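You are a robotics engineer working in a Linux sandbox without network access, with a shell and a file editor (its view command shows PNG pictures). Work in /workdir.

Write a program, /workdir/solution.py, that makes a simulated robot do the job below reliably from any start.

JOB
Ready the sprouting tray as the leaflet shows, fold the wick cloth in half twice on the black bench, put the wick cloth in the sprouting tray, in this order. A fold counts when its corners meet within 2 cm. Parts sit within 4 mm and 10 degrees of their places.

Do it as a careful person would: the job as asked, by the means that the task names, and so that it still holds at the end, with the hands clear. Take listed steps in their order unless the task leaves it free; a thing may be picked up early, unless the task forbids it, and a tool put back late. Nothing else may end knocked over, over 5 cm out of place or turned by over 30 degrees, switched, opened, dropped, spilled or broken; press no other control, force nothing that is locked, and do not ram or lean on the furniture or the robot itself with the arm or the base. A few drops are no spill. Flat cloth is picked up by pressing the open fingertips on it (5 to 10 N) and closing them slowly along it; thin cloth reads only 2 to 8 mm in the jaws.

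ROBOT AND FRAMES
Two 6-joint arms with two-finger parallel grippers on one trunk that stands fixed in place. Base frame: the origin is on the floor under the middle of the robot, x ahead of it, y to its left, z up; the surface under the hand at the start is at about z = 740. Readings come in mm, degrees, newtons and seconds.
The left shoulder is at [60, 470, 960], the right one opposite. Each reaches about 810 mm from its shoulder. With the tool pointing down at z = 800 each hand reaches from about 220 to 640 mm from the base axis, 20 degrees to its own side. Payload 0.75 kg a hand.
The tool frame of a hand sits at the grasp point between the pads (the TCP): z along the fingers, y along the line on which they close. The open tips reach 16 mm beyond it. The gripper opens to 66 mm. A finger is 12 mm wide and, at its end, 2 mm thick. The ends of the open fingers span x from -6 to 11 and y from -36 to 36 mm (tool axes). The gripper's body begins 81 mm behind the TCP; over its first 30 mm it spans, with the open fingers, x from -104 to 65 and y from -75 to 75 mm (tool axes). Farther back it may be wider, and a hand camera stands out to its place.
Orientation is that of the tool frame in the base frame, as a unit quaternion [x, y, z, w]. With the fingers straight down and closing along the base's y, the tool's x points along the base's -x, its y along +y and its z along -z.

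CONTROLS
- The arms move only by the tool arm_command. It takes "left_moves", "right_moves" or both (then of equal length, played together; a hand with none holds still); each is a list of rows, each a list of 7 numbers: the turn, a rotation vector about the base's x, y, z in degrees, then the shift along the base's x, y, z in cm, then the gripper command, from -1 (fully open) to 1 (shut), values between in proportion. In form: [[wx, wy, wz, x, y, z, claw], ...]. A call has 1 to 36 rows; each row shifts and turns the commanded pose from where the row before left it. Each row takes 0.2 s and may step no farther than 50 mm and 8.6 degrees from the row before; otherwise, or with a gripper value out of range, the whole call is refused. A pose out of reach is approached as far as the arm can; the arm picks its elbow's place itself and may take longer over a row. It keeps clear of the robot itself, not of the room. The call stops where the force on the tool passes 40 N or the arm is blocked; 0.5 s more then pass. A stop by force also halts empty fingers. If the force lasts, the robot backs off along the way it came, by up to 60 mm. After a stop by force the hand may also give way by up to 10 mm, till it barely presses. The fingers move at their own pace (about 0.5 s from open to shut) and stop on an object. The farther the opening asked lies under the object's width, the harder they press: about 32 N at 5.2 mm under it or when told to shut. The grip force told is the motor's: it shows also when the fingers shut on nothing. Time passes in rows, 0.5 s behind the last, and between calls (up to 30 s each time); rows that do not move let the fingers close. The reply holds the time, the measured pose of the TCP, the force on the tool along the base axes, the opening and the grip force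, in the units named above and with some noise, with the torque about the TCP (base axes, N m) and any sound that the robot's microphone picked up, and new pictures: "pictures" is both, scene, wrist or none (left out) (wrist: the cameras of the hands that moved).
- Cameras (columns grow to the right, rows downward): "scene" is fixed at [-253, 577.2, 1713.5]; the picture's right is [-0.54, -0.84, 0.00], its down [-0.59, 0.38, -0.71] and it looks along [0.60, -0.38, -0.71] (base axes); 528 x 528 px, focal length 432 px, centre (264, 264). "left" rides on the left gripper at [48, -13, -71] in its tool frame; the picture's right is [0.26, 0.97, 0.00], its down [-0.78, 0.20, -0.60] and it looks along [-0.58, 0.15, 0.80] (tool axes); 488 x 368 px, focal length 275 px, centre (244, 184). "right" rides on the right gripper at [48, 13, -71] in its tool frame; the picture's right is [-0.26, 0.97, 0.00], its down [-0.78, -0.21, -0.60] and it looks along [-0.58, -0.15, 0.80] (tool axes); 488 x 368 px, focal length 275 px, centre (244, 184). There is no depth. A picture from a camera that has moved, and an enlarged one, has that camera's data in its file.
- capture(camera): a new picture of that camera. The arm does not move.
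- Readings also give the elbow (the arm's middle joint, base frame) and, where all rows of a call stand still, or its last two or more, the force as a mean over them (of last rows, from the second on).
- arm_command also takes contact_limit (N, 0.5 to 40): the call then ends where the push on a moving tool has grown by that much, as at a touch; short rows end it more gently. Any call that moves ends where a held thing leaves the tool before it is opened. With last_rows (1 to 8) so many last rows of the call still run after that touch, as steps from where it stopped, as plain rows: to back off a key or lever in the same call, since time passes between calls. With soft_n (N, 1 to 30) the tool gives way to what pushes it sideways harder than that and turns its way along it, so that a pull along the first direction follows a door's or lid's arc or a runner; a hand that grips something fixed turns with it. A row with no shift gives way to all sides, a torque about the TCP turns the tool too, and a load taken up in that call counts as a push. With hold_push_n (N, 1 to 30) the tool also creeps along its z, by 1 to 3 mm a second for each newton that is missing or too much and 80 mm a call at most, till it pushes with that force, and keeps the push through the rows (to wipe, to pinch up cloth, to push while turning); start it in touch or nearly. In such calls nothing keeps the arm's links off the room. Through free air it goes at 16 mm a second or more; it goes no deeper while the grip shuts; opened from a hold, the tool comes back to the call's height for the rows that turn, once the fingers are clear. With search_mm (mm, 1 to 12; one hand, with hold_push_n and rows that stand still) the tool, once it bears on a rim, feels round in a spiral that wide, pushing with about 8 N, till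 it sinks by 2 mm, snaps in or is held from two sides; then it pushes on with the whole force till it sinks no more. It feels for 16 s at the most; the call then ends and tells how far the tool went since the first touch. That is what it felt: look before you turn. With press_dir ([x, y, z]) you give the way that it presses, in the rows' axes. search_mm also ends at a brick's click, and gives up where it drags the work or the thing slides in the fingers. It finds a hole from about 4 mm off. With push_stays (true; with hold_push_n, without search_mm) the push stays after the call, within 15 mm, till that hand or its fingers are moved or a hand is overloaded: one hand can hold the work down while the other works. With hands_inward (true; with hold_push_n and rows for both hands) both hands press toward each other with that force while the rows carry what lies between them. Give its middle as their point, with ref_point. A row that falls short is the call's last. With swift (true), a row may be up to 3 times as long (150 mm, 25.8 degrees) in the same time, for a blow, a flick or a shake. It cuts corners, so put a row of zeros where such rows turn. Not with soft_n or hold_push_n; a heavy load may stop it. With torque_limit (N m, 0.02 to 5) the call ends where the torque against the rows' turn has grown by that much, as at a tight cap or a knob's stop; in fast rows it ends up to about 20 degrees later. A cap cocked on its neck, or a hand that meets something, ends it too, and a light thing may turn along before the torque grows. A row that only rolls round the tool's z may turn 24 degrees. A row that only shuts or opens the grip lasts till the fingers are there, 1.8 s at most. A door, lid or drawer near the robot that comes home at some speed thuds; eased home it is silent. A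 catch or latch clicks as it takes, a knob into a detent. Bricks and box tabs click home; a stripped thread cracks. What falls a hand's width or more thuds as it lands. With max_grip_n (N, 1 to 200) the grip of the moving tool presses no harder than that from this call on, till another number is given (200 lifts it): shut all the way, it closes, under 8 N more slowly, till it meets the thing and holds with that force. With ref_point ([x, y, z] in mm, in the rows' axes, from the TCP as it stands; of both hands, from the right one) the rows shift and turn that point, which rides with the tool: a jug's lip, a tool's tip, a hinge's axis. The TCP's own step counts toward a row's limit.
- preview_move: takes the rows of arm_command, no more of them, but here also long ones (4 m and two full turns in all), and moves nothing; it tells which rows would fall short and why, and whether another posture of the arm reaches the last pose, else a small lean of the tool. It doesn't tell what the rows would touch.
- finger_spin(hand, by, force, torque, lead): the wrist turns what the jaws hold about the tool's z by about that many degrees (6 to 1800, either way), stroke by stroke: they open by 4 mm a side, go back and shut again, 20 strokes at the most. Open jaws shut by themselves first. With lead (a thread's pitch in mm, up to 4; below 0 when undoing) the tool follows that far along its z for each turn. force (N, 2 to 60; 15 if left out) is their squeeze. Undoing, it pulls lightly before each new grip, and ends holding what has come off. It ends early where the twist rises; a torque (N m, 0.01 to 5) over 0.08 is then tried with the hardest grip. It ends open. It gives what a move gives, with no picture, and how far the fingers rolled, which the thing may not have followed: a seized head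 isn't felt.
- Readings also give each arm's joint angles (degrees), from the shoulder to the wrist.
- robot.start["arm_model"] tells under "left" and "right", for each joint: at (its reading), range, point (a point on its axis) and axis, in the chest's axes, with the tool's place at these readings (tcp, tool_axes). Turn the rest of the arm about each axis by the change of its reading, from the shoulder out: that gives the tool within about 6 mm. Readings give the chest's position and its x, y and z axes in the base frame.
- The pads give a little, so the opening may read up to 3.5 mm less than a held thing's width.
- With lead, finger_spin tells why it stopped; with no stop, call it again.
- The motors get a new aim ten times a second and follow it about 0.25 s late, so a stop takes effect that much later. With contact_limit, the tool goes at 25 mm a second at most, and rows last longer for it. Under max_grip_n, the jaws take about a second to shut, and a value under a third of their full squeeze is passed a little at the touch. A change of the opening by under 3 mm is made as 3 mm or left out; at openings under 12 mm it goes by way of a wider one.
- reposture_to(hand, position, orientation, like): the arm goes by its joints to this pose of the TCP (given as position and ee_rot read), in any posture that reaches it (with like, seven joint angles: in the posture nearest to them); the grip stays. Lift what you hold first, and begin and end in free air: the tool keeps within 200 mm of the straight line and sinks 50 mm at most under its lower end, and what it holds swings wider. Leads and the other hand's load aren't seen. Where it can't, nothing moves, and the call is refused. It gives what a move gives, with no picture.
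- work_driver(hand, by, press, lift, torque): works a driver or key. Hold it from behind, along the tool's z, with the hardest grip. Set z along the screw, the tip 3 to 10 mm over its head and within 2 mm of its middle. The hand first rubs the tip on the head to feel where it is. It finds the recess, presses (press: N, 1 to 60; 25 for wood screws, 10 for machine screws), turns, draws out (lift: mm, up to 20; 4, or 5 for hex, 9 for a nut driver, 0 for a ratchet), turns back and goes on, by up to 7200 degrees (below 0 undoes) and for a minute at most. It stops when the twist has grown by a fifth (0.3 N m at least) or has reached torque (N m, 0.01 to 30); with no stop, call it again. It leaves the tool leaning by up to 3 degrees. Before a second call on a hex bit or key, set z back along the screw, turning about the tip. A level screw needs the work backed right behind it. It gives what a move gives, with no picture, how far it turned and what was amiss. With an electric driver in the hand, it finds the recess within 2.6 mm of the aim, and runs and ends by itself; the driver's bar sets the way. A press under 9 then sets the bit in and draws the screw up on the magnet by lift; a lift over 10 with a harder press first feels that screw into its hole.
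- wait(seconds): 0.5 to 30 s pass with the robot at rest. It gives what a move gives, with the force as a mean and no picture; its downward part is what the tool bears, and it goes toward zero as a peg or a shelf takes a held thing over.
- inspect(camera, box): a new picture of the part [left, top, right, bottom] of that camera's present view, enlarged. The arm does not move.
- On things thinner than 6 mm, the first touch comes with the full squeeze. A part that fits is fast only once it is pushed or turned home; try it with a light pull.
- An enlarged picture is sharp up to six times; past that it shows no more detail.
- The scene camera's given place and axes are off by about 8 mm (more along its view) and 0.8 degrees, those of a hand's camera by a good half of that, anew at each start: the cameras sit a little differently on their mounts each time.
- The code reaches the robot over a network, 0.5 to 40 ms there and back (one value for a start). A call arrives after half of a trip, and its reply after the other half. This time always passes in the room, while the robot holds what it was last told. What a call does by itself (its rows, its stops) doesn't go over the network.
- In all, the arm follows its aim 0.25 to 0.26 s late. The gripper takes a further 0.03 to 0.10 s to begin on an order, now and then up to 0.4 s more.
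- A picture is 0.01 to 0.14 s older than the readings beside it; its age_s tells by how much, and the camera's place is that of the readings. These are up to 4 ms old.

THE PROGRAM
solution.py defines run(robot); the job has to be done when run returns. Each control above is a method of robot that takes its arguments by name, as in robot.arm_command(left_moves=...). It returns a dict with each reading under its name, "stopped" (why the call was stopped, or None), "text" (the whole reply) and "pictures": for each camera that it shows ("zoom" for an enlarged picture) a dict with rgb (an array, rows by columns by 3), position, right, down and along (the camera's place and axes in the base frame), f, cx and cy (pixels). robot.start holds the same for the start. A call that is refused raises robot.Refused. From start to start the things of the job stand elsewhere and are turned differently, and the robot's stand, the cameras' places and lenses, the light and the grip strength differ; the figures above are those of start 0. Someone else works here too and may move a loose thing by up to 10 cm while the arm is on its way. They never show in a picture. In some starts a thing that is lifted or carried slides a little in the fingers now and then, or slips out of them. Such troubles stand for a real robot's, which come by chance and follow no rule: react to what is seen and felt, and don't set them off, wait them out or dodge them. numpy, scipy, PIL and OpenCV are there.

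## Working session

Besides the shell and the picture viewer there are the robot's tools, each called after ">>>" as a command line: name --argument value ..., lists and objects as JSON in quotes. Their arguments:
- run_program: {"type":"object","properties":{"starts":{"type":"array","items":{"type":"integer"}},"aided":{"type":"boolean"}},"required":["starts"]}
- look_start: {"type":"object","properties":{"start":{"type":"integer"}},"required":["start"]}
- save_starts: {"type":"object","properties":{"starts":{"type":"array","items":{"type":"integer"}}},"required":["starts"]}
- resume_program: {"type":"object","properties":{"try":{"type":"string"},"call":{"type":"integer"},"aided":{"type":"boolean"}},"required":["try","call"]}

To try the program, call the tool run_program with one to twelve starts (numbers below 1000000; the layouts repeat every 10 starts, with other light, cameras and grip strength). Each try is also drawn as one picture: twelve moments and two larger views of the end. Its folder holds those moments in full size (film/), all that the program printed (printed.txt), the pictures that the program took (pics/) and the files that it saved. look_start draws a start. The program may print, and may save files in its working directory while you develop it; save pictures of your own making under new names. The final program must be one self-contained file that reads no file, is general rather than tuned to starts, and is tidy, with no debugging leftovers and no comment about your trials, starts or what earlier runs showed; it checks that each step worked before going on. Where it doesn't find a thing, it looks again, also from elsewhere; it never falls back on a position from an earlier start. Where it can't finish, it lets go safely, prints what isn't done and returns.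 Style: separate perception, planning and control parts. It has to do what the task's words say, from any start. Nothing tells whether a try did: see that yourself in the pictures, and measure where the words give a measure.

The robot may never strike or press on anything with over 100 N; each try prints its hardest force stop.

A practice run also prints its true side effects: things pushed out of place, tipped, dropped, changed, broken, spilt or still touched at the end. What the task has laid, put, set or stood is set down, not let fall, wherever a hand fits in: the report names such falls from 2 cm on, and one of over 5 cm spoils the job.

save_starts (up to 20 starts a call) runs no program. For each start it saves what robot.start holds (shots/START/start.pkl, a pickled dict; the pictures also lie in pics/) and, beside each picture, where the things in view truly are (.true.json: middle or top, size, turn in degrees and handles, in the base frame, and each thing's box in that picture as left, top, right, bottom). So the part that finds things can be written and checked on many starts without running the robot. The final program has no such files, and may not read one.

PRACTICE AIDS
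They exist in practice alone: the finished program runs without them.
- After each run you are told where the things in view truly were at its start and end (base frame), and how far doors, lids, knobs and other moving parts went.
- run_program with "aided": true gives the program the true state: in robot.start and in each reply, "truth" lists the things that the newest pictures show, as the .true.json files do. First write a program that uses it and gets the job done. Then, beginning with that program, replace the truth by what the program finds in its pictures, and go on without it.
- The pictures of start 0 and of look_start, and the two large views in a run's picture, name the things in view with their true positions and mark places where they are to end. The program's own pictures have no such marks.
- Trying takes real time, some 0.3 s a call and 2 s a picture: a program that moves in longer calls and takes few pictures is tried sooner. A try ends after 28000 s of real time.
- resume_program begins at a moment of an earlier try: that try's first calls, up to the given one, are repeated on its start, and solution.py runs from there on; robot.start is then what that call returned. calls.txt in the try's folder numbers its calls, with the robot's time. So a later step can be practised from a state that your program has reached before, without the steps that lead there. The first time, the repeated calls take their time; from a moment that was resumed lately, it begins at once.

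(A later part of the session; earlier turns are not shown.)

View /workdir/view/a.png

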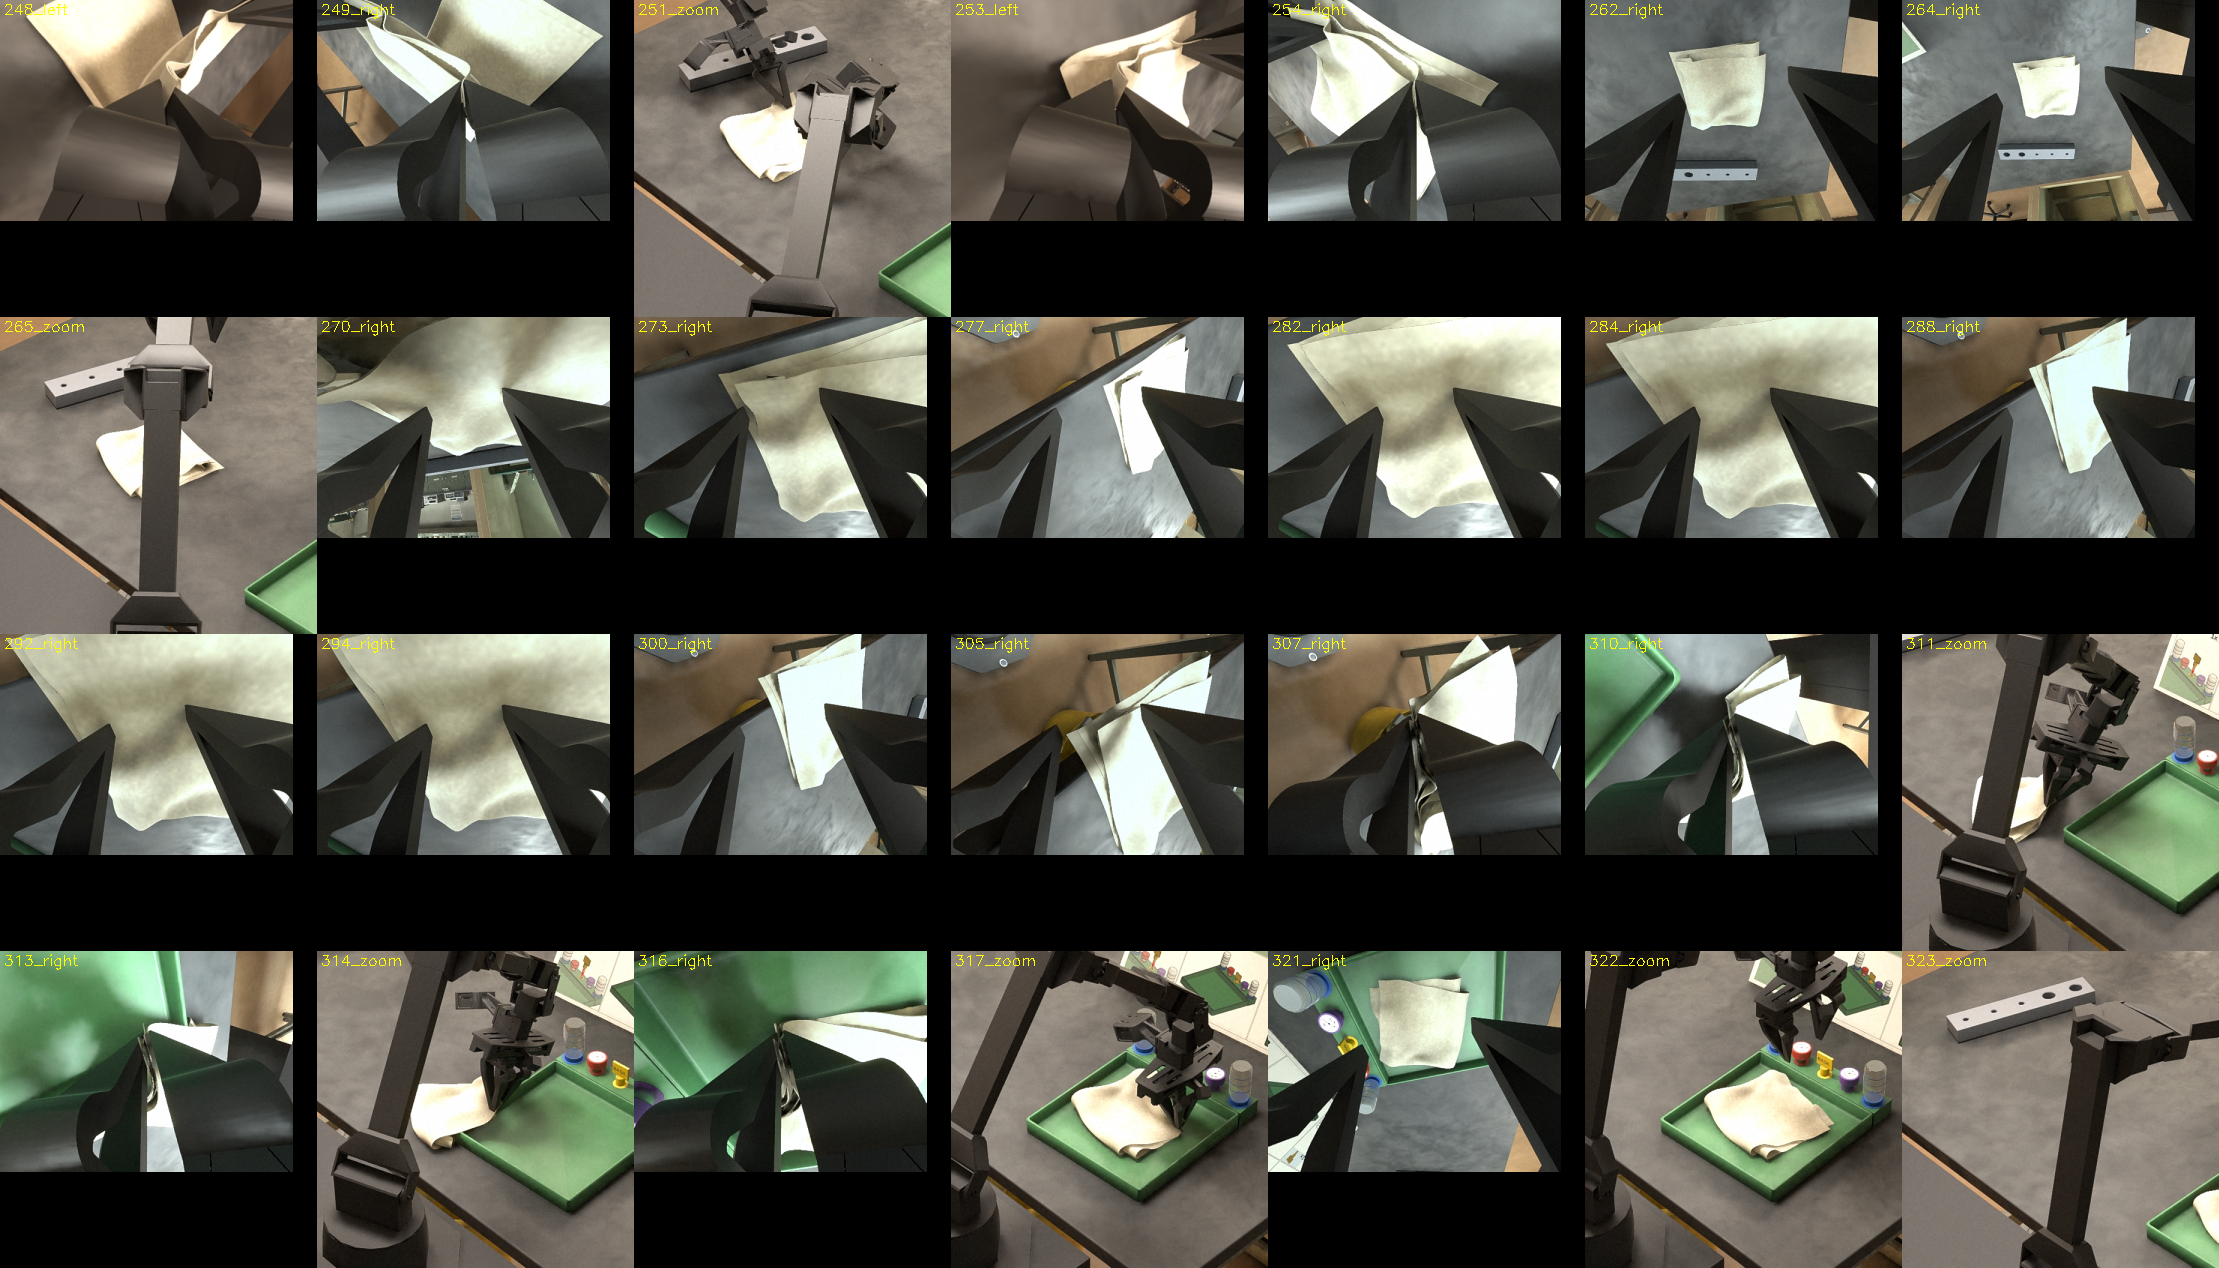

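```bash
cd /workdir && cat src/70_parts.py src/30_things.py
```

```text
# ============================================================================
# The job: readying the tray
# ============================================================================

RACK_WEIGHT = 5.5
RACK_GRIP_Z = 10.0


def search(hand, holder, calibrated=True):
    """Look for the tray or the rack from one place after another, and note where it is."""
    side = np.sign(hand.model.shoulder[1])
    spots = [(560, 240), (560, 400), (560, 80), (420, 240), (420, 400), (420, 80), (660, 300), (560, 540)]
    if side < 0:
        spots = [(590, 400), (560, 250), (560, 540), (420, 400), (420, 250), (500, 80), (420, 540), (680, 400)]
    spots = [np.array([x, side * y, BENCH_Z]) for x, y in spots]
    if holder.pose is not None:
        spots.insert(0, holder.pose[:3, 3])
    for spot in spots:
        hand.move(*over(hand, view_pose(hand, spot, bearing(hand, spot) * 0.6, 0.0, (-130, 0, 270))))
        sighting = sight_holder(hand.look(), holder, calibrated)
        if sighting:
            holder.pose = sighting.pose
            return sighting
    raise Trouble(f"the {holder.name} was not found")


def calibrate(body, pairs):
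    """Each hand looks at its holder from several sides, which shows the errors of its readings."""
    sightings = {hand: [search(hand, holder, False)] for hand, holder in pairs.items()}
    views = [(0, 4, (-35, 0, 150)), (42, 22, (-10, 0, 135)), (0, 30, (-15, 0, 135)), (-42, 22, (-10, 0, 135)),
             (-20, 0, (-20, 0, 130))]
    for turn, tilt, offset in views:
        routes = {}
        for hand, holder in pairs.items():
            point = carry(holder.pose, UP * SOCKET_TOP)
            routes[hand] = [view_pose(hand, point, bearing(hand, point) + turn, tilt, offset)]
        body.move(routes)
        for hand, holder in pairs.items():
            sighting = sight_holder(hand.look(), holder, False)
            if sighting:
                sightings[hand].append(sighting)
                holder.pose = sighting.pose
    for hand, holder in pairs.items():
        holder.pose, misfit = hand.model.calibrate(sightings[hand])
        note("calibrated", hand.side, len(sightings[hand]), hand.model.errors, misfit, holder.pose[:3, 3],
             [round(s.share, 2) for s in sightings[hand]])


def locate(hand, holder, others=(), picture=None):
    """Measure the holder's pose from where the hand is. Returns how far it is from where it was believed."""
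    sighting = sight_holder(picture or hand.look(), holder, others=others)
    if sighting is None:
        note("  locate", holder.name, "failed")
        return None
    step = difference(sighting.pose, holder.pose)
    note("  locate", holder.name, step, sighting.matched, sighting.share)
    holder.pose = sighting.pose
    return max(np.linalg.norm(step[:3]), 2.0 * abs(step[5]))


def close_in(hand, holder, goal, distance, others=lambda: ()):
    """Go to the pose goal() backed off by a distance, and look, till the holder is where it was believed."""
    for _ in range(4):
        hand.move(*over(hand, backed(goal(), distance), TRAVEL_Z - 60))
        moved = locate(hand, holder, others())
        if moved is None:
            search(hand, holder)
        elif moved < 12.0:
            return
    raise Trouble(f"the {holder.name} could not be kept in view")


def rack_grip(rack_pose, tilt):
    return rack_pose @ aimed([4.0, 0.0, RACK_GRIP_Z], 0.0, tilt)


def move_rack(hand, rack, place):
    """Carry the rack, just clear of the bench, to a new pose. Returns where it was taken from."""
    def tilt():
        return easy_tilt(hand, [(carry(p, [4, 0, RACK_GRIP_Z]), yaw_of(p)) for p in (rack.pose, place)], 8.0, 19.0)

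    hand.set_opening(FULL_OPENING)
    close_in(hand, rack, lambda: rack_grip(rack.pose, tilt()), 110.0)
    grip = rack_grip(rack.pose, tilt())
    hand.move(shifted(grip, UP * 60), shifted(grip, UP * 26))
    locate(hand, rack)
    grip = rack_grip(rack.pose, tilt())
    hand.settle(shifted(grip, UP * 24), level=3.0, height=5.0)
    hand.move(grip, speed=SLOW)
    hand.settle(grip, level=2.5, height=3.0)
    hand.set_opening(SHUT, 3)
    note("rack gripped", hand.opening, difference(hand.pose, grip))
    origin = rack.pose
    held = inverse(hand.pose) @ rack.pose
    hand.load = RACK_WEIGHT
    start = shifted(hand.pose, UP * 20)
    hand.move(start, speed=SLOW)
    note("rack lifted", difference(hand.pose, start), hand.force)
    down = place @ inverse(held)
    hand.move(start, shifted(down, UP * 18), speed=STEADY)
    note("rack carried", difference(hand.pose, shifted(down, UP * 18)), hand.force)
    hand.move(shifted(down, UP * 4), speed=SLOW)
    note("rack low", difference(hand.pose, down), hand.force)
    hand.load = 0.0
    hand.move(down, speed=SLOW)
    note("rack down", difference(hand.pose, down), hand.force)
    hand.set_opening(FULL_OPENING, 3)
    rack.pose = place
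    hand.move(shifted(hand.pose, UP * 60), backed(down, 130.0))
    locate(hand, rack)
    return origin


CLOSE_UP = (130, 0, 358, 230)       # the window of a hand's picture that shows a held part and what is under it


class Dropped(Trouble):
    """What the hand held has slipped out of it."""


class HeldPart:
    """A part in the fingers, with its pose in the tool frame."""

    def __init__(self, hand, kind, pose):
        self.hand, self.kind = hand, kind
        self.in_hand = inverse(hand.pose) @ pose

    @property
    def pose(self):
        return self.hand.pose @ self.in_hand

    def solids(self):
        return [solid.placed(self.pose) for solid in self.kind.solids]

    def tool_for(self, pose):
        return pose @ inverse(self.in_hand)

    def check(self):
        if self.hand.opening < self.kind.width - 8.0:
            raise Dropped(f"the {self.kind.name} slipped out of the fingers")

    def move(self, *poses, speed=FAST):
        self.hand.move(*(within_reach(self.hand, self.tool_for(pose)) for pose in poses), speed=speed)
        self.check()

    def measure(self, picture):
        """Note how it lies in the fingers now. Returns how far its foot has moved in them."""
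        sighting = sight_held(picture, self.kind, self.pose)
        if sighting is None:
            note("  held part not seen")
            return 0.0
        step = difference(sighting.pose, self.pose)
        note("  held", step, sighting.matched, sighting.share)
        self.in_hand = inverse(picture.tool) @ sighting.pose
        return np.linalg.norm(step[:3])


def part_grip(kind, turn, tilt):
    """The tool's pose in the part's frame."""
    return aimed(UP * kind.grip_height, turn, tilt, PAD)


def take_part(hand, rack, slot, grip):
    """Draw a part out of the rack."""
    kind = slot.kind

    def goal():
        return rack.pose @ slot.seat @ grip

    hand.aperture = kind.width + 18.0
    close_in(hand, rack, lambda: shifted(goal(), rack.pose[:3, 0] * -0.4 * max(slot.at[0], 0.0)), 90.0)
    hand.move(backed(goal(), kind.height - kind.grip_height + 20.0))
    locate(hand, rack, picture=hand.look(CLOSE_UP))
    hand.move(goal(), speed=SLOW)
    note("settled", hand.settle(goal(), PAD), difference(hand.pose, goal()))
    hand.set_opening(SHUT, 3)
    part = HeldPart(hand, kind, rack.pose @ slot.seat)
    note(kind.name, "gripped", hand.opening, difference(hand.pose, goal()))
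    part.check()
    part.move(shifted(part.pose, UP * 32), speed=SLOW)
    slot.filled = False
    part.measure(hand.look(CLOSE_UP))
    return part


def insert_part(part, tray, socket):
    """Bring a held part over its socket and push it home."""
    hand = part.hand

    def above(height):
        return shifted(tray.pose @ socket.seat, UP * height)

    lookout = shifted(above(90), -heading(yaw_of(tray.pose)) * 8)
    part.move(shifted(part.pose, UP * 55), lookout)
    picture = hand.look()
    part.measure(picture)
    locate(hand, tray, part.solids(), picture)
    for _ in range(4):
        part.move(above(28), speed=STEADY)
        picture = hand.look(CLOSE_UP)
        part.measure(picture)
        locate(hand, tray, part.solids(), picture)
        hover = part.tool_for(above(24))
        note("settled", hand.settle(hover, part.in_hand[:3, 3], 0.8, 2.5), difference(part.pose, above(24)))
        for aim, reached in ((11, 15.5), (5, 15.5), (-2, 2.5), (-10, 2.5)):
            height = part.pose[2, 3] - above(0)[2, 3]
            if height > reached and (aim > 0 or height < 15.5):
                hand.shift(above(aim)[:3, 3] - part.pose[:3, 3], SLOW, pressing=True)
                note("  down", difference(part.pose, above(0)), hand.force)
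        part.check()
        if part.pose[2, 3] < above(3.5)[2, 3]:
            hand.shift(np.zeros(3))
            return
        hand.shift(UP * (above(28)[2, 3] - part.pose[2, 3]), SLOW)
    raise Trouble(f"the {part.kind.name} would not enter its socket")


def transfer(hand, rack, slot, tray, socket, turn):
    kind = slot.kind
    places = [(carry(h.pose @ s.seat, UP * (kind.grip_height + 15)), yaw_of(h.pose) + turn)
              for h, s in ((rack, slot), (tray, socket))]
    part = take_part(hand, rack, slot, part_grip(kind, turn, easy_tilt(hand, places, 24.0 if turn else 16.0, 32.0, PAD)))
    insert_part(part, tray, socket)
    hand.set_opening(kind.width + 9.0, 2)
    hand.move(backed(hand.pose, kind.height - kind.grip_height + 22.0), backed(hand.pose, 80), speed=STEADY)
    others = tray.placed_solids()
    socket.filled = True
    picture = hand.look(CLOSE_UP)
    locate(hand, tray, picture=picture)
    s = sight_seated(picture, kind, tray.pose @ socket.seat, others)
    note("seated", s and (difference(s.pose, tray.pose @ socket.seat), s.matched, s.share))


# ============================================================================
# Perception: the things of the job
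# ============================================================================

SOCKET_TOP = 26.0       # height of the tray's and the rack's top over the bench
SEAT = 6.0              # height of a seated part's foot over the bench


@dataclass
class Kind:
    """A kind of part. Its frame has the origin at its foot and z along it."""
    name: str
    colour: str
    solids: list
    width: float        # across the place where it is held
    grip_height: float  # where the pads bear on it
    mark_height: float  # of the middle of its coloured portion
    stem: float         # radius of the portion that enters the socket
    height: float


def dial(name, colour):
    solids = [cylinder(4.0, (0, 20), "metal"), cylinder(7.0, (20, 34), "metal"),
              cylinder(15.0, (33.8, 46.2), colour), cylinder(12.8, (46.7, 46.8), "white")]
    return Kind(name, colour, solids, 30.0, 40.0, 41.0, 4.0, 46.0)


FEEDER = Kind("drip feeder", "blue",
              [cylinder(10.0, (0, 20), "blue"), cylinder(14.0, (20, 31), "blue"),
               cylinder(16.0, (34, 86), "clear", scale=np.inf),
               *(cylinder(16.1, (z - 0.55, z + 0.55), "blue", scale=2.2) for z in (48, 60, 72))],
              32.0, 54.0, 25.0, 10.0, 86.0)
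THERMOMETER = dial("dial thermometer", "red")
METER = dial("moisture meter", "purple")
STAKE = Kind("name stake", "yellow",
             [cylinder(4.0, (0, 20), "yellow"), cylinder(7.0, (20, 34), "yellow"),
              box((-1.5, 1.5), (-15, 15), (34.5, 56), "yellow")],
             30.0, 44.0, 40.0, 4.0, 56.0)


@dataclass
class Socket:
    kind: Kind
    at: tuple
    filled: bool

    @property
    def seat(self):
        return frame(None, [*self.at, SEAT])


class Holder:
    """The tray or the rack. Its frame lies on the bench under the middle socket."""

    def __init__(self, name, body, sockets, ringed):
        self.name, self.body, self.sockets, self.ringed = name, body, sockets, ringed
        self.pose = None

    def solids(self):
        solids = list(self.body)
        for socket in self.sockets:
            kind, top = socket.kind, SOCKET_TOP
            if self.ringed:
                solids.append(cylinder(kind.stem + 7.4, (top, top + 0.1), kind.colour, socket.at))
            if socket.filled:
                solids += [solid.placed(socket.seat) for solid in kind.solids[1:]]
            else:
                bore = cylinder(kind.stem + 2.0, (top, top + 0.2), "green" if self.ringed else None, socket.at)
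                solids.append(bore)
        return solids

    def placed_solids(self):
        return [solid.placed(self.pose) for solid in self.solids()]

    def marks(self):
        """The coloured spots by which it is known: their colours and places."""
        return [(s.kind.colour, np.array([*s.at, SEAT + s.kind.mark_height if s.filled else SOCKET_TOP]))
                for s in self.sockets if s.filled or self.ringed]


def empty_tray():
    body = [box((-21.5, 21.5), (-110, 110), (0, SOCKET_TOP), "green"),
            box((-241, -21.5), (-109.5, 109.5), (0, SOCKET_TOP - 0.7), "green")]
    kinds = (FEEDER, THERMOMETER, STAKE, METER, FEEDER)
    sockets = [Socket(kind, (0.0, 46.0 * (2 - i)), False) for i, kind in enumerate(kinds)]
    return Holder("sprouting tray", body, sockets, True)


def full_rack():
    body = [box((-120, 120), (-24, 24), (1, SOCKET_TOP), "grey")]
    kinds = (THERMOMETER, METER, STAKE, FEEDER, FEEDER)
    sockets = [Socket(kind, (48.0 * (i - 2), 0.0), True) for i, kind in enumerate(kinds)]
    return Holder("socket block", body, sockets, False)


HUES = {"red": (2, 16, 0.42), "yellow": (48, 13, 0.5), "green": (122, 38, 0.18),
        "blue": (222, 22, 0.3), "purple": (283, 34, 0.22)}


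def colour_mask(picture, colour):
    smooth = cv2.GaussianBlur(picture.colours, (0, 0), 0.7)
    hue, saturation, value = np.moveaxis(cv2.cvtColor(smooth, cv2.COLOR_RGB2HSV), -1, 0)
    middle, width, least = HUES[colour]
    return (np.abs(wrap(hue - middle)) < width) & (saturation > least) & (value > 45) & (picture.hidden == 0)


def colour_spots(picture, colour, z, sizes=(8.0, 60.0)):
    """Where spots of a colour and of about a part's size would lie at this height."""
    mask = cv2.morphologyEx(colour_mask(picture, colour).astype(np.uint8), cv2.MORPH_CLOSE, np.ones((3, 3)))
    _, _, stats, _ = cv2.connectedComponentsWithStats(mask)
    stats = stats[1:][stats[1:, cv2.CC_STAT_AREA] >= 8]
    places = picture.on_level(stats[:, :2] + stats[:, 2:4] / 2, z)
    size = stats[:, 2:4].max(1) * np.linalg.norm(places - picture.eye, axis=1) / picture.focal
    return places[(size > sizes[0]) & (size < sizes[1]) & (np.linalg.norm(places[:, :2], axis=1) < 1200)]


def guess_poses(picture, holder):
    """Poses that put the holder's coloured marks on spots in the picture, the best first."""
    marks = holder.marks()
    local = np.array([place for _, place in marks])
    spots = [colour_spots(picture, colour, BENCH_Z + place[2]) for colour, place in marks]
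    guesses = []
    for i in range(len(marks)):
        for j in range(i):
            span = np.linalg.norm((local[i] - local[j])[:2])
            for a in spots[i]:
                for b in spots[j]:
                    stretch = np.linalg.norm((a - b)[:2]) / span
                    if not 0.7 < stretch < 1.35:
                        continue
                    axes = rotation([0, 0, azimuth_of(a - b) - azimuth_of(local[i] - local[j])])
                    middle = (local[i] + local[j]) / 2
                    places = (a + b) / 2 + (local - middle) @ axes.T * stretch
                    gaps = np.array([np.linalg.norm((s - p)[:, :2], axis=1).min(initial=99.0)
                                     for s, p in zip(spots, places)])
                    if (gaps < 14).sum() >= min(3, len(marks)):
                        origin = np.r_[(places.mean(0) - axes @ local.mean(0))[:2], BENCH_Z]
                        guesses.append((np.minimum(gaps, 20).sum() + 10 * abs(stretch - 1), frame(axes, origin)))
    distinct = []
    for _, pose in sorted(guesses, key=lambda guess: guess[0]):
        if all(np.abs(difference(pose, other)).max() > 6 for other in distinct):
            distinct.append(pose)
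    return distinct[:3]


def sight_holder(picture, holder, calibrated=True, others=()):
    """Find the tray or the rack in a picture: where it was last, else by its colours."""
    spread = [12, 12, 3, 0.6, 0.6, 5] if calibrated else [25, 25, 15, 4, 4, 6]
    solids = holder.solids()

    def refine(pose):
        level = level_frame([*pose[:2, 3], BENCH_Z], yaw_of(pose))
        return fit_solids(picture, solids, pose, spread, (7, 6, 4, 3, 2, 1.3, 0.9), others, level)

    def swept(pose):
        poses = [pose @ level_frame([0, 0, 0], yaw) for yaw in np.arange(-9, 9.1, 1.5)]
        return sweep(picture, solids, poses, grid(26 * heading(0), 26 * heading(90), 2.0), 2.0, others)[0]

    sightings = []
    if holder.pose is not None:
        sightings.append(refine(holder.pose))
        if sightings[0].share > 0.7 and sightings[0].matched > 25:
            return sightings[0]
    for pose in [holder.pose] * len(sightings) + guess_poses(picture, holder):
        sightings.append(refine(swept(pose)))
        if sightings[-1].share > 0.75 and sightings[-1].matched > 60:
            break
    return max((s for s in sightings if s.share > 0.55 and s.matched > 40), key=lambda s: s.matched, default=None)


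def sight_held(picture, kind, pose):
    """Fit a part that is pinched in the fingers, where it may have slid or swung."""
    (across, closing, along), pinch = picture.tool[:3, :3].T, carry(picture.tool, PAD)
    ways = np.array([np.r_[np.radians(np.cross(turn, pose[:3, 3] - pinch)), turn]
                     for turn in (2.0 * across, 3.0 * closing, 2.0 * along)]
                    + [np.r_[slide, 0, 0, 0] for slide in (2.0 * across, 0.8 * closing, 2.0 * along)])
    spread, reaches = ways.T @ ways, (2.0, 1.5, 1.0, 0.8, 0.6)
    best = fit_solids(picture, kind.solids, pose, spread, reaches)
    if best.share < 0.8:
        poses = [turned(pose, closing * angle, pinch) for angle in np.arange(-36, 37, 3)]
        starts = sweep(picture, kind.solids, poses, grid(10 * across, 16 * along, 1.0), 1.0)[:5]
        fits = [fit_solids(picture, kind.solids, start, spread, reaches) for start in starts]
        best = max([best] + fits, key=lambda fit: fit.share)
    return best if best.share > 0.5 else None


def sight_seated(picture, kind, seat, others):
    """Fit a part that should stand in a socket."""
    sighting = fit_solids(picture, kind.solids[1:], seat, [0.7, 0.7, 4.0, 1.0, 1.0, 6.0], (3, 2, 1.2, 0.8), others)
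    return sighting if sighting.share > 0.55 else None
```

```bash
cd /workdir && cat src/20_vision.py; head -22 src/00_geometry.py; cat dev/util.py
```

```text
# ============================================================================
# Perception: pictures, and fitting solids to their edges
# ============================================================================

def colour_features(rgb):
    """Two measures of tint that do not depend on the light's strength, and brightness."""
    r, g, b = np.moveaxis(np.log(np.asarray(rgb, np.float32) + 12.0), -1, 0)
    return np.stack([r - g, b - (r + g) / 2, (r + g + b) / 6], -1)


class Picture:
    """A picture, with the pose that its camera is believed to have."""

    def __init__(self, data, camera=None):
        self.rgb = np.ascontiguousarray(data["rgb"], dtype=np.uint8)
        self.colours = self.rgb.astype(np.float32)
        self.focal = float(data["f"])
        self.centre = np.array([data["cx"], data["cy"]], float)
        self.size = np.array(self.rgb.shape[1::-1])
        self.camera = stated_camera(data) if camera is None else camera
        self.tool = None
        self.joints = None
        self.hidden = np.zeros(self.rgb.shape[:2], np.uint8)

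    @property
    def eye(self):
        return self.camera[:3, 3]

    def project(self, points):
        local = (np.asarray(points, float) - self.eye) @ self.camera[:3, :3]
        return local[..., :2] / np.maximum(local[..., 2:], 1.0) * self.focal + self.centre

    def scale_at(self, point):
        """Pixels per mm."""
        return self.focal / np.linalg.norm(point - self.eye)

    def rays(self, pixels):
        flat = (np.asarray(pixels, float) - self.centre) / self.focal
        return unit(np.concatenate([flat, np.ones_like(flat[..., :1])], -1) @ self.camera[:3, :3].T)

    def on_level(self, pixels, z):
        """Where the pixels' rays meet a level plane; very far off if they do not."""
        rays = self.rays(pixels)
        return self.eye + rays * ((z - self.eye[2]) / np.minimum(rays[..., 2], -1e-3))[..., None]

    def lookup(self, image, pixels):
        column, row = np.moveaxis(np.clip(pixels, 0, self.size - 1).astype(int), -1, 0)
        return image[row, column]

    def shows(self, pixels, margin=2.0):
        inside = np.all((pixels > margin) & (pixels < self.size - margin), -1)
        return inside & (self.lookup(self.hidden, pixels) == 0)

    def sample(self, pixels):
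        """Colours at a two-dimensional array of pixels."""
        grid = (pixels - 0.5).astype(np.float32)
        return cv2.remap(self.colours, grid[..., 0], grid[..., 1], cv2.INTER_LINEAR,
                         borderMode=cv2.BORDER_REPLICATE)

    def hide_fingers(self, opening):
        for sign in (1, -1):
            corners = []
            for height, margin in ((-1.0, 1.2), (25.0, 1.8), (45.0, 4.0), (68.0, 9.0)):
                for x in (7.8 + 0.205 * height + margin, -1.9 - 0.365 * height - margin):
                    for y in (-0.8, 2.4 + 0.43 * height + margin):
                        corners.append([x, sign * (opening / 2 + y), FINGERTIP[2] - height])
            pixels = np.clip(self.project(carry(self.tool, corners)), -20000, 20000)
            cv2.fillConvexPoly(self.hidden, cv2.convexHull(pixels.astype(np.int32)), 1)


def stated_camera(data):
    axes = np.stack([data["right"], data["down"], data["along"]], 1)
    return frame(Rotation.from_matrix(axes).as_matrix(), data["position"])


def stated_tool(reply, side):
    return frame(Rotation.from_quat(reply[side + "_ee_rot"]).as_matrix(), reply[side + "_position"])


COLOURS = {
    "red": (205, 55, 40), "purple": (120, 65, 150), "yellow": (230, 180, 40),
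    "blue": (45, 90, 175), "green": (75, 130, 75), "white": (240, 240, 240),
    "clear": (150, 150, 150), "grey": (120, 120, 120), "metal": (np.nan, np.nan, np.nan),
}


@dataclass
class Solid:
    """A box between two corners, or the upright cylinder inside that box.

    Its edges are looked for only in pictures with at least the given scale, in
    pixels per mm. A solid of no colour only hides what is behind it.
    """
    low: np.ndarray
    high: np.ndarray
    colour: str
    round: bool = False
    scale: float = 0.0
    pose: np.ndarray = field(default_factory=lambda: np.eye(4))

    def placed(self, pose, traced=True):
        return Solid(self.low, self.high, self.colour, self.round, self.scale if traced else np.inf, pose @ self.pose)

    def hit(self, eye, rays):
        """Distance along each ray to the solid (inf for a miss), and the face that it meets."""
        start = carry(inverse(self.pose), eye)
        rays = rays @ self.pose[:3, :3] + 1e-12
        a, b = (self.low - start) / rays, (self.high - start) / rays
        near, far = np.minimum(a, b), np.maximum(a, b)
        if self.round:
            offset = (start - (self.low + self.high) / 2)[:2]
            square = (rays[:, :2] ** 2).sum(1)
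            middle = -(rays[:, :2] @ offset) / square
            spread = middle ** 2 - (offset @ offset - ((self.high[0] - self.low[0]) / 2) ** 2) / square
            half = np.where(spread > 0, np.sqrt(np.abs(spread)), -1.0)
            near[:, :2], far[:, :2] = (middle - half)[:, None], (middle + half)[:, None]
        enter = near.max(1)
        return np.where((enter < far.min(1)) & (enter > 0), enter, np.inf), near.argmax(1)

    def edges(self, eye):
        """Points on the edges and on the outline, each with the edge's direction."""
        middle, size = (self.low + self.high) / 2, self.high - self.low
        points, directions = [], []

        def add_line(start, direction, length):
            count = int(np.clip(length / 2.5, 2, 30))
            along = (np.arange(count) + 0.5) / count * length
            points.append(start + along[:, None] * direction)
            directions.append(np.tile(direction, (count, 1)))

        if self.round:
            radius = size[0] / 2
            angles = np.linspace(0, 2 * np.pi, int(16 + 1.5 * radius), endpoint=False)
            spokes = np.stack([np.cos(angles), np.sin(angles), 0 * angles], 1)
            for z in ([self.high[2]] if size[2] < 1 else [self.low[2], self.high[2]]):
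                points.append([middle[0], middle[1], z] + radius * spokes)
                directions.append(np.cross(UP, spokes))
            offset = carry(inverse(self.pose), eye) - middle
            if size[2] >= 1 and np.hypot(*offset[:2]) > radius:
                grazing = np.degrees(np.arccos(radius / np.hypot(*offset[:2])))
                for sign in (1, -1):
                    foot = middle - UP * size[2] / 2 + radius * heading(azimuth_of(offset) + sign * grazing)
                    add_line(foot, UP, size[2])
        else:
            for axis in np.flatnonzero(size > 5):
                for corner in ((0, 0), (0, 1), (1, 0), (1, 1)):
                    add_line(self.low + np.insert(corner, axis, 0) * size, np.eye(3)[axis], size[axis])
        return carry(self.pose, np.vstack(points)), np.vstack(directions) @ self.pose[:3, :3].T


def box(x, y, z, colour):
    low, high = np.array([x, y, z], float).T
    return Solid(low, high, colour)


def cylinder(radius, z, colour, at=(0.0, 0.0), scale=0.0):
    low = np.array([at[0] - radius, at[1] - radius, z[0]], float)
    high = np.array([at[0] + radius, at[1] + radius, z[1]], float)
    return Solid(low, high, colour, True, scale)


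def first_hits(solids, eye, rays):
    """For each ray the index of the nearest solid (-1 for none), its face and its distance."""
    hits = [solid.hit(eye, rays) for solid in solids]
    distances, faces = np.array([h[0] for h in hits]), np.array([h[1] for h in hits])
    nearest, each = distances.argmin(0), np.arange(len(rays))
    distance = distances[nearest, each]
    return np.where(np.isfinite(distance), nearest, -1), faces[nearest, each], distance


def image_normals(picture, points, directions):
    pixels = picture.project(points)
    along = unit(picture.project(points + 0.05 * directions) - pixels)
    return pixels, np.stack([-along[:, 1], along[:, 0]], 1)


def visible_edges(picture, solids):
    """Edge points that the picture should show, with their direction and change of colour."""
    traced = [(i, *s.edges(picture.eye)) for i, s in enumerate(solids)
              if s.colour and picture.scale_at(carry(s.pose, (s.low + s.high) / 2)) > s.scale]
    owner = np.concatenate([np.full(len(points), i) for i, points, _ in traced])
    points, directions = np.vstack([t[1] for t in traced]), np.vstack([t[2] for t in traced])
    pixels, normals = image_normals(picture, points, directions)
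    distance = np.linalg.norm(points - picture.eye, axis=1)
    step = normals * (0.3 * picture.focal / distance)[:, None]
    (a, face_a, far_a), (b, face_b, far_b) = (
        first_hits(solids, picture.eye, picture.rays(pixels + sign * step)) for sign in (-1, 1))
    names = np.array([s.colour or "" for s in solids] + ["grey"])
    crease = (a == b) & (face_a != face_b) & (names[a] == "grey")
    keep = picture.shows(pixels) & ((a == owner) | (b == owner)) & (names[a] != "") & (names[b] != "")
    keep &= crease | (names[a] != names[b]) | ((a < 0) != (b < 0))
    keep &= np.abs(np.minimum(far_a, far_b) - distance) < 4.0
    features = colour_features([COLOURS[name or "grey"] for name in names])
    features[-1, 2] = np.nan
    change = np.nan_to_num(features[b] - features[a])
    change[np.linalg.norm(change, axis=1) < 0.2] = 0.0
    return points[keep], directions[keep], unit(change[keep])


def find_edges(picture, pixels, normals, changes, reach):
    """Look along each normal for an edge of the expected kind: its offset, and whether there is one."""
    offsets = np.arange(-reach - 2.0, reach + 2.01, 0.5)
    profiles = picture.sample(pixels[:, None] + offsets[None, :, None] * normals[:, None])
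    strength = np.linalg.norm(gaussian_filter1d(profiles, 1.8, axis=1, order=1), axis=-1)
    slopes = unit(gaussian_filter1d(colour_features(profiles), 2.2, axis=1, order=1))
    agreement = np.where(changes.any(1)[:, None], (slopes * changes[:, None]).sum(-1), 1.0)
    peak = (strength >= np.roll(strength, 1, 1)) & (strength > np.roll(strength, -1, 1))
    score = np.sqrt(strength) * peak * (agreement > 0.3) * agreement * np.exp(-0.5 * (offsets / reach) ** 2)
    score[:, np.abs(offsets) > reach] = 0.0
    best, each = np.clip(score.argmax(1), 1, len(offsets) - 2), np.arange(len(pixels))
    before, top, after = (strength[each, best + k] for k in (-1, 0, 1))
    fine = np.clip(0.5 * (before - after) / np.minimum(before - 2 * top + after, -1e-6), -1, 1)
    offset = offsets[best] + 0.5 * fine
    found = (score[each, best] > 0) & (top > 1.5) & picture.shows(pixels + offset[:, None] * normals)
    return offset, found


@dataclass
class Sighting:
    """A thing's pose as fitted in one picture."""
    picture: Picture
    pose: np.ndarray
    covariance: np.ndarray
    matched: int
    share: float


def fit_pose(picture, edges_at, pose, spread, reaches, expected=None):
    """Move a pose till the edges that edges_at(pose) lists lie on those in the picture.

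    spread tells how far it may lie from the expected pose, as six deviations
    or as their covariance; reaches are the searches' lengths in pixels.
    """
    expected = pose if expected is None else expected
    prior = np.linalg.inv(spread if np.ndim(spread) == 2 else np.diag(np.square(spread, dtype=float)))
    information, close = prior, np.zeros(1, bool)
    for reach in reaches:
        points, directions, changes = edges_at(pose)
        if len(points) < 6:
            return Sighting(picture, pose, np.linalg.inv(prior), 0, 0.0)
        pixels, normals = image_normals(picture, points, directions)
        offset, found = find_edges(picture, pixels, normals, changes, reach)
        targets = pixels + offset[:, None] * normals
        local = carry(inverse(pose), points)

        def misses(trial):
            return ((picture.project(carry(trial, local)) - targets) * normals).sum(1)

        noise = max(0.8, reach / 3.0)
        for tolerance in (reach / 2.0, reach / 3.0, reach / 4.0):
            miss = misses(pose)
            jacobian = np.stack([(misses(nudged(pose, 0.01 * e)) - miss) / 0.01 for e in np.eye(6)], 1)
            weight = found / (1 + (miss / tolerance) ** 2) ** 2 / noise ** 2
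            information = jacobian.T @ (weight[:, None] * jacobian) + prior
            pull = jacobian.T @ (weight * miss) + prior @ difference(pose, expected)
            pose = nudged(pose, -np.linalg.solve(information, pull))
        close = found & (np.abs(misses(pose)) < max(1.0, reach / 2.5))
    return Sighting(picture, pose, np.linalg.inv(information), int(close.sum()), float(close.mean()))


def fit_solids(picture, solids, pose, spread, reaches, others=(), expected=None):
    """Fit a thing made of solids, with reaches in mm; others are placed solids that may hide it."""
    reaches = np.maximum(2.0, np.multiply(reaches, picture.scale_at(pose[:3, 3])))
    others = [solid.placed(np.eye(4), traced=False) for solid in others]

    def edges_at(trial):
        return visible_edges(picture, [solid.placed(trial) for solid in solids] + others)

    return fit_pose(picture, edges_at, pose, spread, reaches, expected)


def sweep(picture, solids, poses, shifts, step, others=()):
    """Each pose, moved by the shift with which its edges agree best with the picture; the best of them first."""
    blur = max(1.2, 0.65 * step * picture.scale_at(poses[0][:3, 3]))
    smooth = cv2.GaussianBlur(colour_features(picture.rgb), (0, 0), blur)
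    down, across = (slope * blur for slope in np.gradient(smooth, axis=(0, 1)))
    others = [solid.placed(np.eye(4), traced=False) for solid in others]
    trials = []
    for pose in poses:
        edges = visible_edges(picture, [solid.placed(pose) for solid in solids] + others)
        points, directions, changes = (data[::1 + len(data) // 150] for data in edges)
        _, normals = image_normals(picture, points, directions)
        pixels = picture.project(points + shifts[:, None])
        slopes = picture.lookup(across, pixels) * normals[:, :1] + picture.lookup(down, pixels) * normals[:, 1:]
        scores = np.where(changes.any(1), np.tanh((slopes * changes).sum(-1) / 0.07),
                          0.6 * np.tanh(np.abs(slopes[..., 2]) / 0.05))
        scores = (scores * picture.shows(pixels)).sum(1) * len(edges[0]) / max(len(points), 1)
        trials.append((scores.max(), shifted(pose, shifts[scores.argmax()])))
    return [pose for _, pose in sorted(trials, key=lambda trial: -trial[0])]


def grid(first, second, step):
    """Shifts a step apart that fill the parallelogram spanned by two vectors, either way."""
    a, b = (np.linspace(-1, 1, 2 * int(np.linalg.norm(v) / step) + 1)[:, None] * v for v in (first, second))
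    return (a[:, None] + b).reshape(-1, 3)


def finger_edges(opening):
    """The fingertips' outline in the tool frame: points, and directions with the finger on one hand."""
    points, directions = [], []
    for sign in (1, -1):
        front, back = np.array([7.8, opening / 2, FINGERTIP[2]]), np.array([-1.9, opening / 2, FINGERTIP[2]])
        for start, line, first, last, count in (
                (front + [0, 2.4, 0], np.array([8.2, 17.15, -40.0]), 0.05, 0.7, 12),
                (front, back - front, 0.15, 0.85, 6),
                (back, np.array([-14.6, 4.1, -40.0]), 0.05, 1.0, 14)):
            points.append((start + np.linspace(first, last, count)[:, None] * line) * [1, sign, 1])
            way = -1.0 if count == 12 else 1.0
            directions.append(np.tile(unit(line) * [1, sign, 1] * way * sign, (count, 1)))
    return np.vstack(points), np.vstack(directions)


def find_camera_mount(data, tool, opening):
    """The hand camera's true pose in the tool frame, from the fingertips in its picture."""
    picture = Picture(data, inverse(tool) @ stated_camera(data))
    points, directions = finger_edges(opening)
    _, normals = image_normals(picture, points, directions)
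    shifts = np.mgrid[-14:14.1:1.0, -14:14.1:1.0, -15:15.1:2.5].reshape(3, -1).T @ picture.camera[:3, :3].T
    pixels = picture.project(points + shifts[:, None])
    light = cv2.GaussianBlur(colour_features(picture.rgb)[..., 2], (0, 0), 0.7)
    contrast = picture.lookup(light, pixels + 4 * normals) - picture.lookup(light, pixels - 4 * normals)
    guess = frame(None, shifts[np.clip(contrast, -0.25, 0.3).sum(1).argmax()])
    lighter = np.tile(UP, (len(points), 1))
    fit = fit_pose(picture, lambda pose: (carry(pose, points), directions @ pose[:3, :3].T, lighter),
                   guess, [15, 15, 15, 0.5, 0.5, 0.5], (8, 5, 3, 2, 2), np.eye(4))
    return inverse(fit.pose) @ picture.camera, fit.share


"""Ready the sprouting tray, fold the wick cloth twice and lay it in the tray.

Lengths are in mm, angles in degrees, poses are 4x4 matrices in the base frame.
The file has five parts: geometry, the robot's model, perception, control, and
the planning and steps of the job.
"""
from dataclasses import dataclass, field

import cv2
import numpy as np
from scipy.ndimage import gaussian_filter1d
from scipy.optimize import least_squares
from scipy.spatial.transform import Rotation
from scipy.stats import theilslopes


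class Trouble(Exception):
    """A step could not be done."""


# ============================================================================
# Geometry
import pickle,time,sys; from lib import *
np.set_printoptions(precision=2, suppress=True, linewidth=200)
def models(st):
    M={}
    for h in('left','right'):
        M[h]=ArmModel(st,h); M[h].mount,_=find_camera_mount(st['pictures'][h],stated_tool(st,h),st[h+'_width'])
    return M
def mkpic(m,h,data,o):
    q=m.solve(stated_tool(o,h),np.array(o[h+'_joint angles'])[m.JOINTS]); tool=m.true_pose(q)
    p=Picture(data,tool@m.mount); p.tool=tool; p.joints=q; p.hide_fingers(o[h+'_width']); return p
def hand_pics(run):
    L=pickle.load(open(f'/workdir/runs/{run}/log.pkl','rb')); last={}; out=[]
    for n,k,o in L:
        last.update(o)
        for c,p in o.get('pictures',{}).items():
            h=k.get('camera',c)
            if h!='scene': out.append((h,p,dict(last)))
    return L[0][2],out
def draw(p,solids,sc=2,hide=True):
    im=cv2.resize(p.rgb,None,fx=sc,fy=sc,interpolation=cv2.INTER_CUBIC)
    if hide:
        cs,_=cv2.findContours(p.hidden,cv2.RETR_LIST,cv2.CHAIN_APPROX_SIMPLE); cv2.drawContours(im,[(c*sc).astype(np.int32) for c in cs],-1,(255,0,255),1)
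    if solids:
        P,D,C=visible_edges(p,solids); uv,n=image_normals(p,P,D); off,f=find_edges(p,uv,n,C,2.)
        for u,o,ff in zip(uv,off,f): cv2.circle(im,tuple(int(x*16) for x in u*sc-.5),20,(0,255,255) if ff and abs(o)<1 else (255,0,0),-1,cv2.LINE_AA,4)
    return im
def show(ims,cols,name='a'):
    ims=list(ims)
    H=max(i.shape[0] for i in ims); W=max(i.shape[1] for i in ims)
    ims=[cv2.copyMakeBorder(i,0,H-i.shape[0],0,W-i.shape[1],0) for i in ims]
    while len(ims)%cols: ims.append(ims[0]*0)
    cv2.imwrite(f'/workdir/view/{name}.png',np.vstack([np.hstack(ims[i:i+cols]) for i in range(0,len(ims),cols)])[:,:,::-1])
def calls(run):
    L=pickle.load(open(f'/workdir/runs/{run}/log.pkl','rb')); last={}; out=[]
    for n,k,o in L:
        last.update(o); out.append((n,k,dict(last),o.get('pictures',{})))
    return out
def ck_models(run,name='survey'):
    first,base,saved=pickle.load(open(f'/workdir/runs/{run}/ck_{name}.pkl','rb')); M={}
    for h in('left','right'):
        M[h]=ArmModel(first,h); d=saved['body']['hands'][h]['model']; M[h].errors=d['errors']; M[h].mount=d['mount']
    return M,saved
def pic_at(C,M,i):
    n,k,o,ps=C[i]; h=k['camera']; return mkpic(M[h],h,list(ps.values())[0],o)
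```

```bash
cd /workdir && grep -h "seated\|held\|gripped\|rack\|== done\|failed" runs/011_start2/notes.txt runs/013_start3/notes.txt runs/014_start3/notes.txt | cut -c1-150 | sed 's/array//g'; grep -n "left_joint\|stop" runs/061_start3/calls.txt | head; tail -30 runs/061_start3/calls.txt | cut -c1-150
```

```text
[19 26s] == done survey {'left': ([-0. , -0.2,  0.2,  5.2, -0.8, -0.8,  0.1, -0.1]), 'right': ([-0. , -0. ,  0.1,  1.3, -0.1,  2.1, -0. ,  0
[26 41s] rack gripped 47.70 [ 0.3 -0.4  1.2 -0.2 -0.1  0.3]
[27 43s] rack lifted [ 0.3  0.4 -2.1  0.4 -0.1 -0.7] [  2.   -1.1 -10.5]
[28 47s] rack carried [ 3.1  2.2  0.4  1.  -1.1 -0. ] [-11.1  17.7  -1.8]
[29 48s] rack low [-0.7  0.3  2.3  0.2  0.1  0.2] [-4.9  4.6 -1.9]
[30 49s] rack down [-0.5 -0.2 -1.7 -0.4  0.6  0.5] [ 5.4 -9.9  7.1]
[36 59s] == done fetch 
[40 67s]   locate socket block failed
[46 76s] drip feeder gripped 30.50 [-1.4 -1.1 -1.1 -0.2  0.1 -0. ]
[49 82s]   held [-2.4 -0.7  2.7 -0.2  0.   0. ] 74 0.86
[51 84s]   held [-0.2 -0.1  0.6 -0.2 -0.2  0. ] 78 0.93
[58 91s] seated None
[58 91s] == done feeder1 
[71 108s] drip feeder gripped 30.70 [ 0.6  2.5  5.   0.8  0.3 -0.4]
[74 113s]   held part not seen
[76 116s]   held part not seen
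[88 127s] seated (([-0.1, -0. ,  0.1,  0.1, -0.1, -0. ]), 52, 0.8)
[88 127s] == done feeder2 
[94 137s] dial thermometer gripped 28.60 [ 1.8  0.9  0.3 -0.1 -0.2 -0.5]
[97 143s]   held [ 1.1  0.2  0.8  1.8 -1.8 -0. ] 46 0.56
[99 145s]   held [-1.3 -0.5 -0.4 -1.6  4.1 -0.1] 52 0.57
[105 153s] seated (([ 0.1, -0. , -0.1, -0.1,  0.1,  0. ]), 64, 0.9411764705882353)
[105 153s] == done red 
[118 169s] moisture meter gripped 28.70 [ 4.9  0.   7.5  0.2 -0.7 -0.6]
[121 175s]   held part not seen
[123 178s]   held part not seen
[135 188s]   held part not seen
[141 196s] seated None
[141 196s] == done purple 
[148 208s] name stake gripped 28.80 [ 0.6 -0.7 -0.7 -0.4 -0.  -0.3]
[151 214s]   held [-0.6 -0.7  2.2 -0.1 -1.1 -0.1] 47 0.90
[153 220s]   held [-0.3  0.   0.6 -0.4 -0.6 -0.1] 42 0.81
[161 229s] seated (([-0.2,  0.3, -0. , -0.1, -0. ,  0.2]), 33, 0.9705882352941176)
[161 229s] == done stake 
[173 248s] rack gripped 47.70 [ 2.4 -0.2  1.9 -0.1 -0.  -0. ]
[174 250s] rack lifted [ 4.2  2.1 -1.6  1.  -1.1 -0.3] [ 0.5 -0.4 -9.1]
[175 253s] rack carried [-2.1 -5.4  8.6 -1.4  0.7 -0. ] [ 9.9 -7.  -7.9]
[176 255s] rack low [-0.2  0.1  7.8 -0.4  0.  -0.4] [ 0.6 -0.8 -0.8]
[177 256s] rack down [-1.8  1.8 -0.3 -0.   0.4  0.6] [-7.9  7.1  8.9]
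[180 259s] == done return 
[19 22s] == done survey {'left': ([-0. , -0.3,  0.2, -0.8, -0.4,  1.5,  0.3, -0.2]), 'right': ([-0. , -0.2,  0.4,  1.1, -1.2,  3.6,  0.1, -0
[26 33s] rack gripped 47.60 [-0.6  0.9 -0.1 -0.2  0.   0.3]
[27 35s] rack lifted [-0.2  1.1 -5.7  0.6  0.5  0. ] [  0.9  -0.1 -10.3]
[28 39s] rack carried [ 7.4  0.7  7.2  1.2 -2.7 -0.9] [-7.9 14.9 -1.7]
[29 41s] rack low [ 1.   0.4  2.9 -0.1  0.1  0.4] [-0.7  1.6 -1.6]
[30 42s] rack down [ 0.1  1.3 -0.  -0.3  0.3  0.2] [-0.3  3.6  6.3]
[36 53s] == done fetch 
[42 67s] drip feeder gripped 30.40 [ 0.4 -0.3 -2.5  0.2 -0.3  0.2]
[44 69s]   held [ 0.1 -0.4  2.5 -0.3 -0.9  0. ] 72 0.90
[46 73s]   held [-0.1  0.   0.4  0.  -0.3 -0. ] 80 1.00
[48 76s]   held [-0.1 -0.  -0.   0.   0.1  0. ] 68 0.85
[58 87s] seated (([-0.5, -0. ,  0.9, -0. , -0. ,  0. ]), 79, 1.0)
[58 87s] == done feeder1 
[60 91s]   locate socket block failed
[64 100s]   locate socket block failed
[68 105s]   locate socket block failed
[72 113s]   locate socket block failed
[65 98s] drip feeder gripped 30.40 [ 1.9  0.1 -0.3  0.4 -0.2 -0. ]
[67 100s]   held [ 1.6  0.2  1.7 -0.1 -1.6 -0.1] 68 0.74
[69 104s]   held [-0.2  0.   0.4 -0.1 -0.3 -0. ] 89 0.97
[71 106s]   held [-0.3 -0.1  0.4 -0.2 -0.2 -0. ] 73 0.79
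[82 118s] seated (([ 0. ,  0.2,  0.2,  0.1, -0.1, -0. ]), 86, 0.8865979381443299)
[82 118s] == done feeder2 
[88 127s] dial thermometer gripped 28.40 [ 0.7  1.  -0.3  0.2  0.1 -0.2]
[90 129s]   held [ 0.5  0.4 -1.1 -0.1 -0.2 -0. ] 82 0.94
[92 133s]   held [-0.2 -0.4  0.2 -0.1 -0.1  0. ] 77 0.89
[94 135s]   held [-0.3  0.  -0.1  0.   0.4 -0. ] 80 0.92
[105 146s] seated (([ 0.3,  0.3, -1.4,  0.2, -0.2,  0.2]), 71, 1.0)
[105 146s] == done red 
[111 155s] moisture meter gripped 28.40 [-0.5 -0.7  0.8 -0.1 -0.4  0.2]
[113 157s]   held [ 1.8  0.2  1.6  2.8 -3.   0. ] 80 0.92
[115 162s]   held [ 0.   0.   0.1 -0.1 -0.1  0. ] 78 0.91
[117 165s]   held [-0.  -0.  -0.   0.1  0.  -0. ] 77 0.89
[124 172s]   held [-1.8  1.3  0.1  2.2  3.  -0.1] 72 0.85
[131 180s] seated (([ 0.3, -0.3, -1.4,  0.5,  0.3,  0.2]), 72, 0.972972972972973)
[131 180s] == done purple 
[139 190s] name stake gripped 28.80 [ 0.2 -0.7 -0.2  0.1  0.9 -0.4]
[141 193s]   held [ 2.8  0.1 -1.2  1.7 -1.4 -0.8] 49 0.89
[143 196s]   held [-0.2  0.1  0.3  0.1 -0.7 -0.3] 46 0.85
[145 198s]   held [-0.7  0.2  1.5 -0.1 -1.1 -0.1] 38 0.73
[152 207s] seated (([ 0. ,  0.1, -1.4,  0. ,  0.9,  0.1]), 35, 1.0)
[152 207s] == done stake 
[162 221s] rack gripped 47.60 [ 0.2  0.2 -1.3  0.1  0.1  0.1]
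[163 223s] rack lifted [ 6.  -1.8  2.1  0.3 -1.2 -0.5] [  6.9 -12.7  -8.9]
[164 228s] rack carried [-2.7 -1.9  4.8 -1.5  1.5  0.7] [-9.7  3.3 -1.6]
[165 230s] rack low [-1.2  1.   4.9  0.1 -0.  -0.8] [ 0.5  1.3 -0.6]
[166 230s] rack down [-1.8  1.1  0.1  0.5  0.5 -0.1] [-11.9   7.8   8.7]
[169 234s] == done return 
251 374.2 s capture
252 375.1 s arm_command
253 375.2 s capture
254 376.1 s arm_command
255 377.1 s arm_command
256 379.0 s arm_command
257 382.0 s arm_command
258 382.1 s capture
259 382.2 s preview_move
260 382.3 s preview_move
261 384.7 s arm_command
262 387.0 s arm_command
263 387.1 s capture
264 394.2 s arm_command
265 394.2 s capture
266 399.6 s arm_command
267 399.6 s capture
268 399.7 s inspect
269 402.3 s arm_command
270 402.3 s capture
271 402.4 s inspect
272 405.6 s arm_command
273 405.6 s capture
274 405.7 s inspect
275 406.6 s arm_command
276 409.2 s arm_command
277 410.9 s arm_command
278 411.0 s capture
279 411.1 s inspect
280 411.1 s inspect
```

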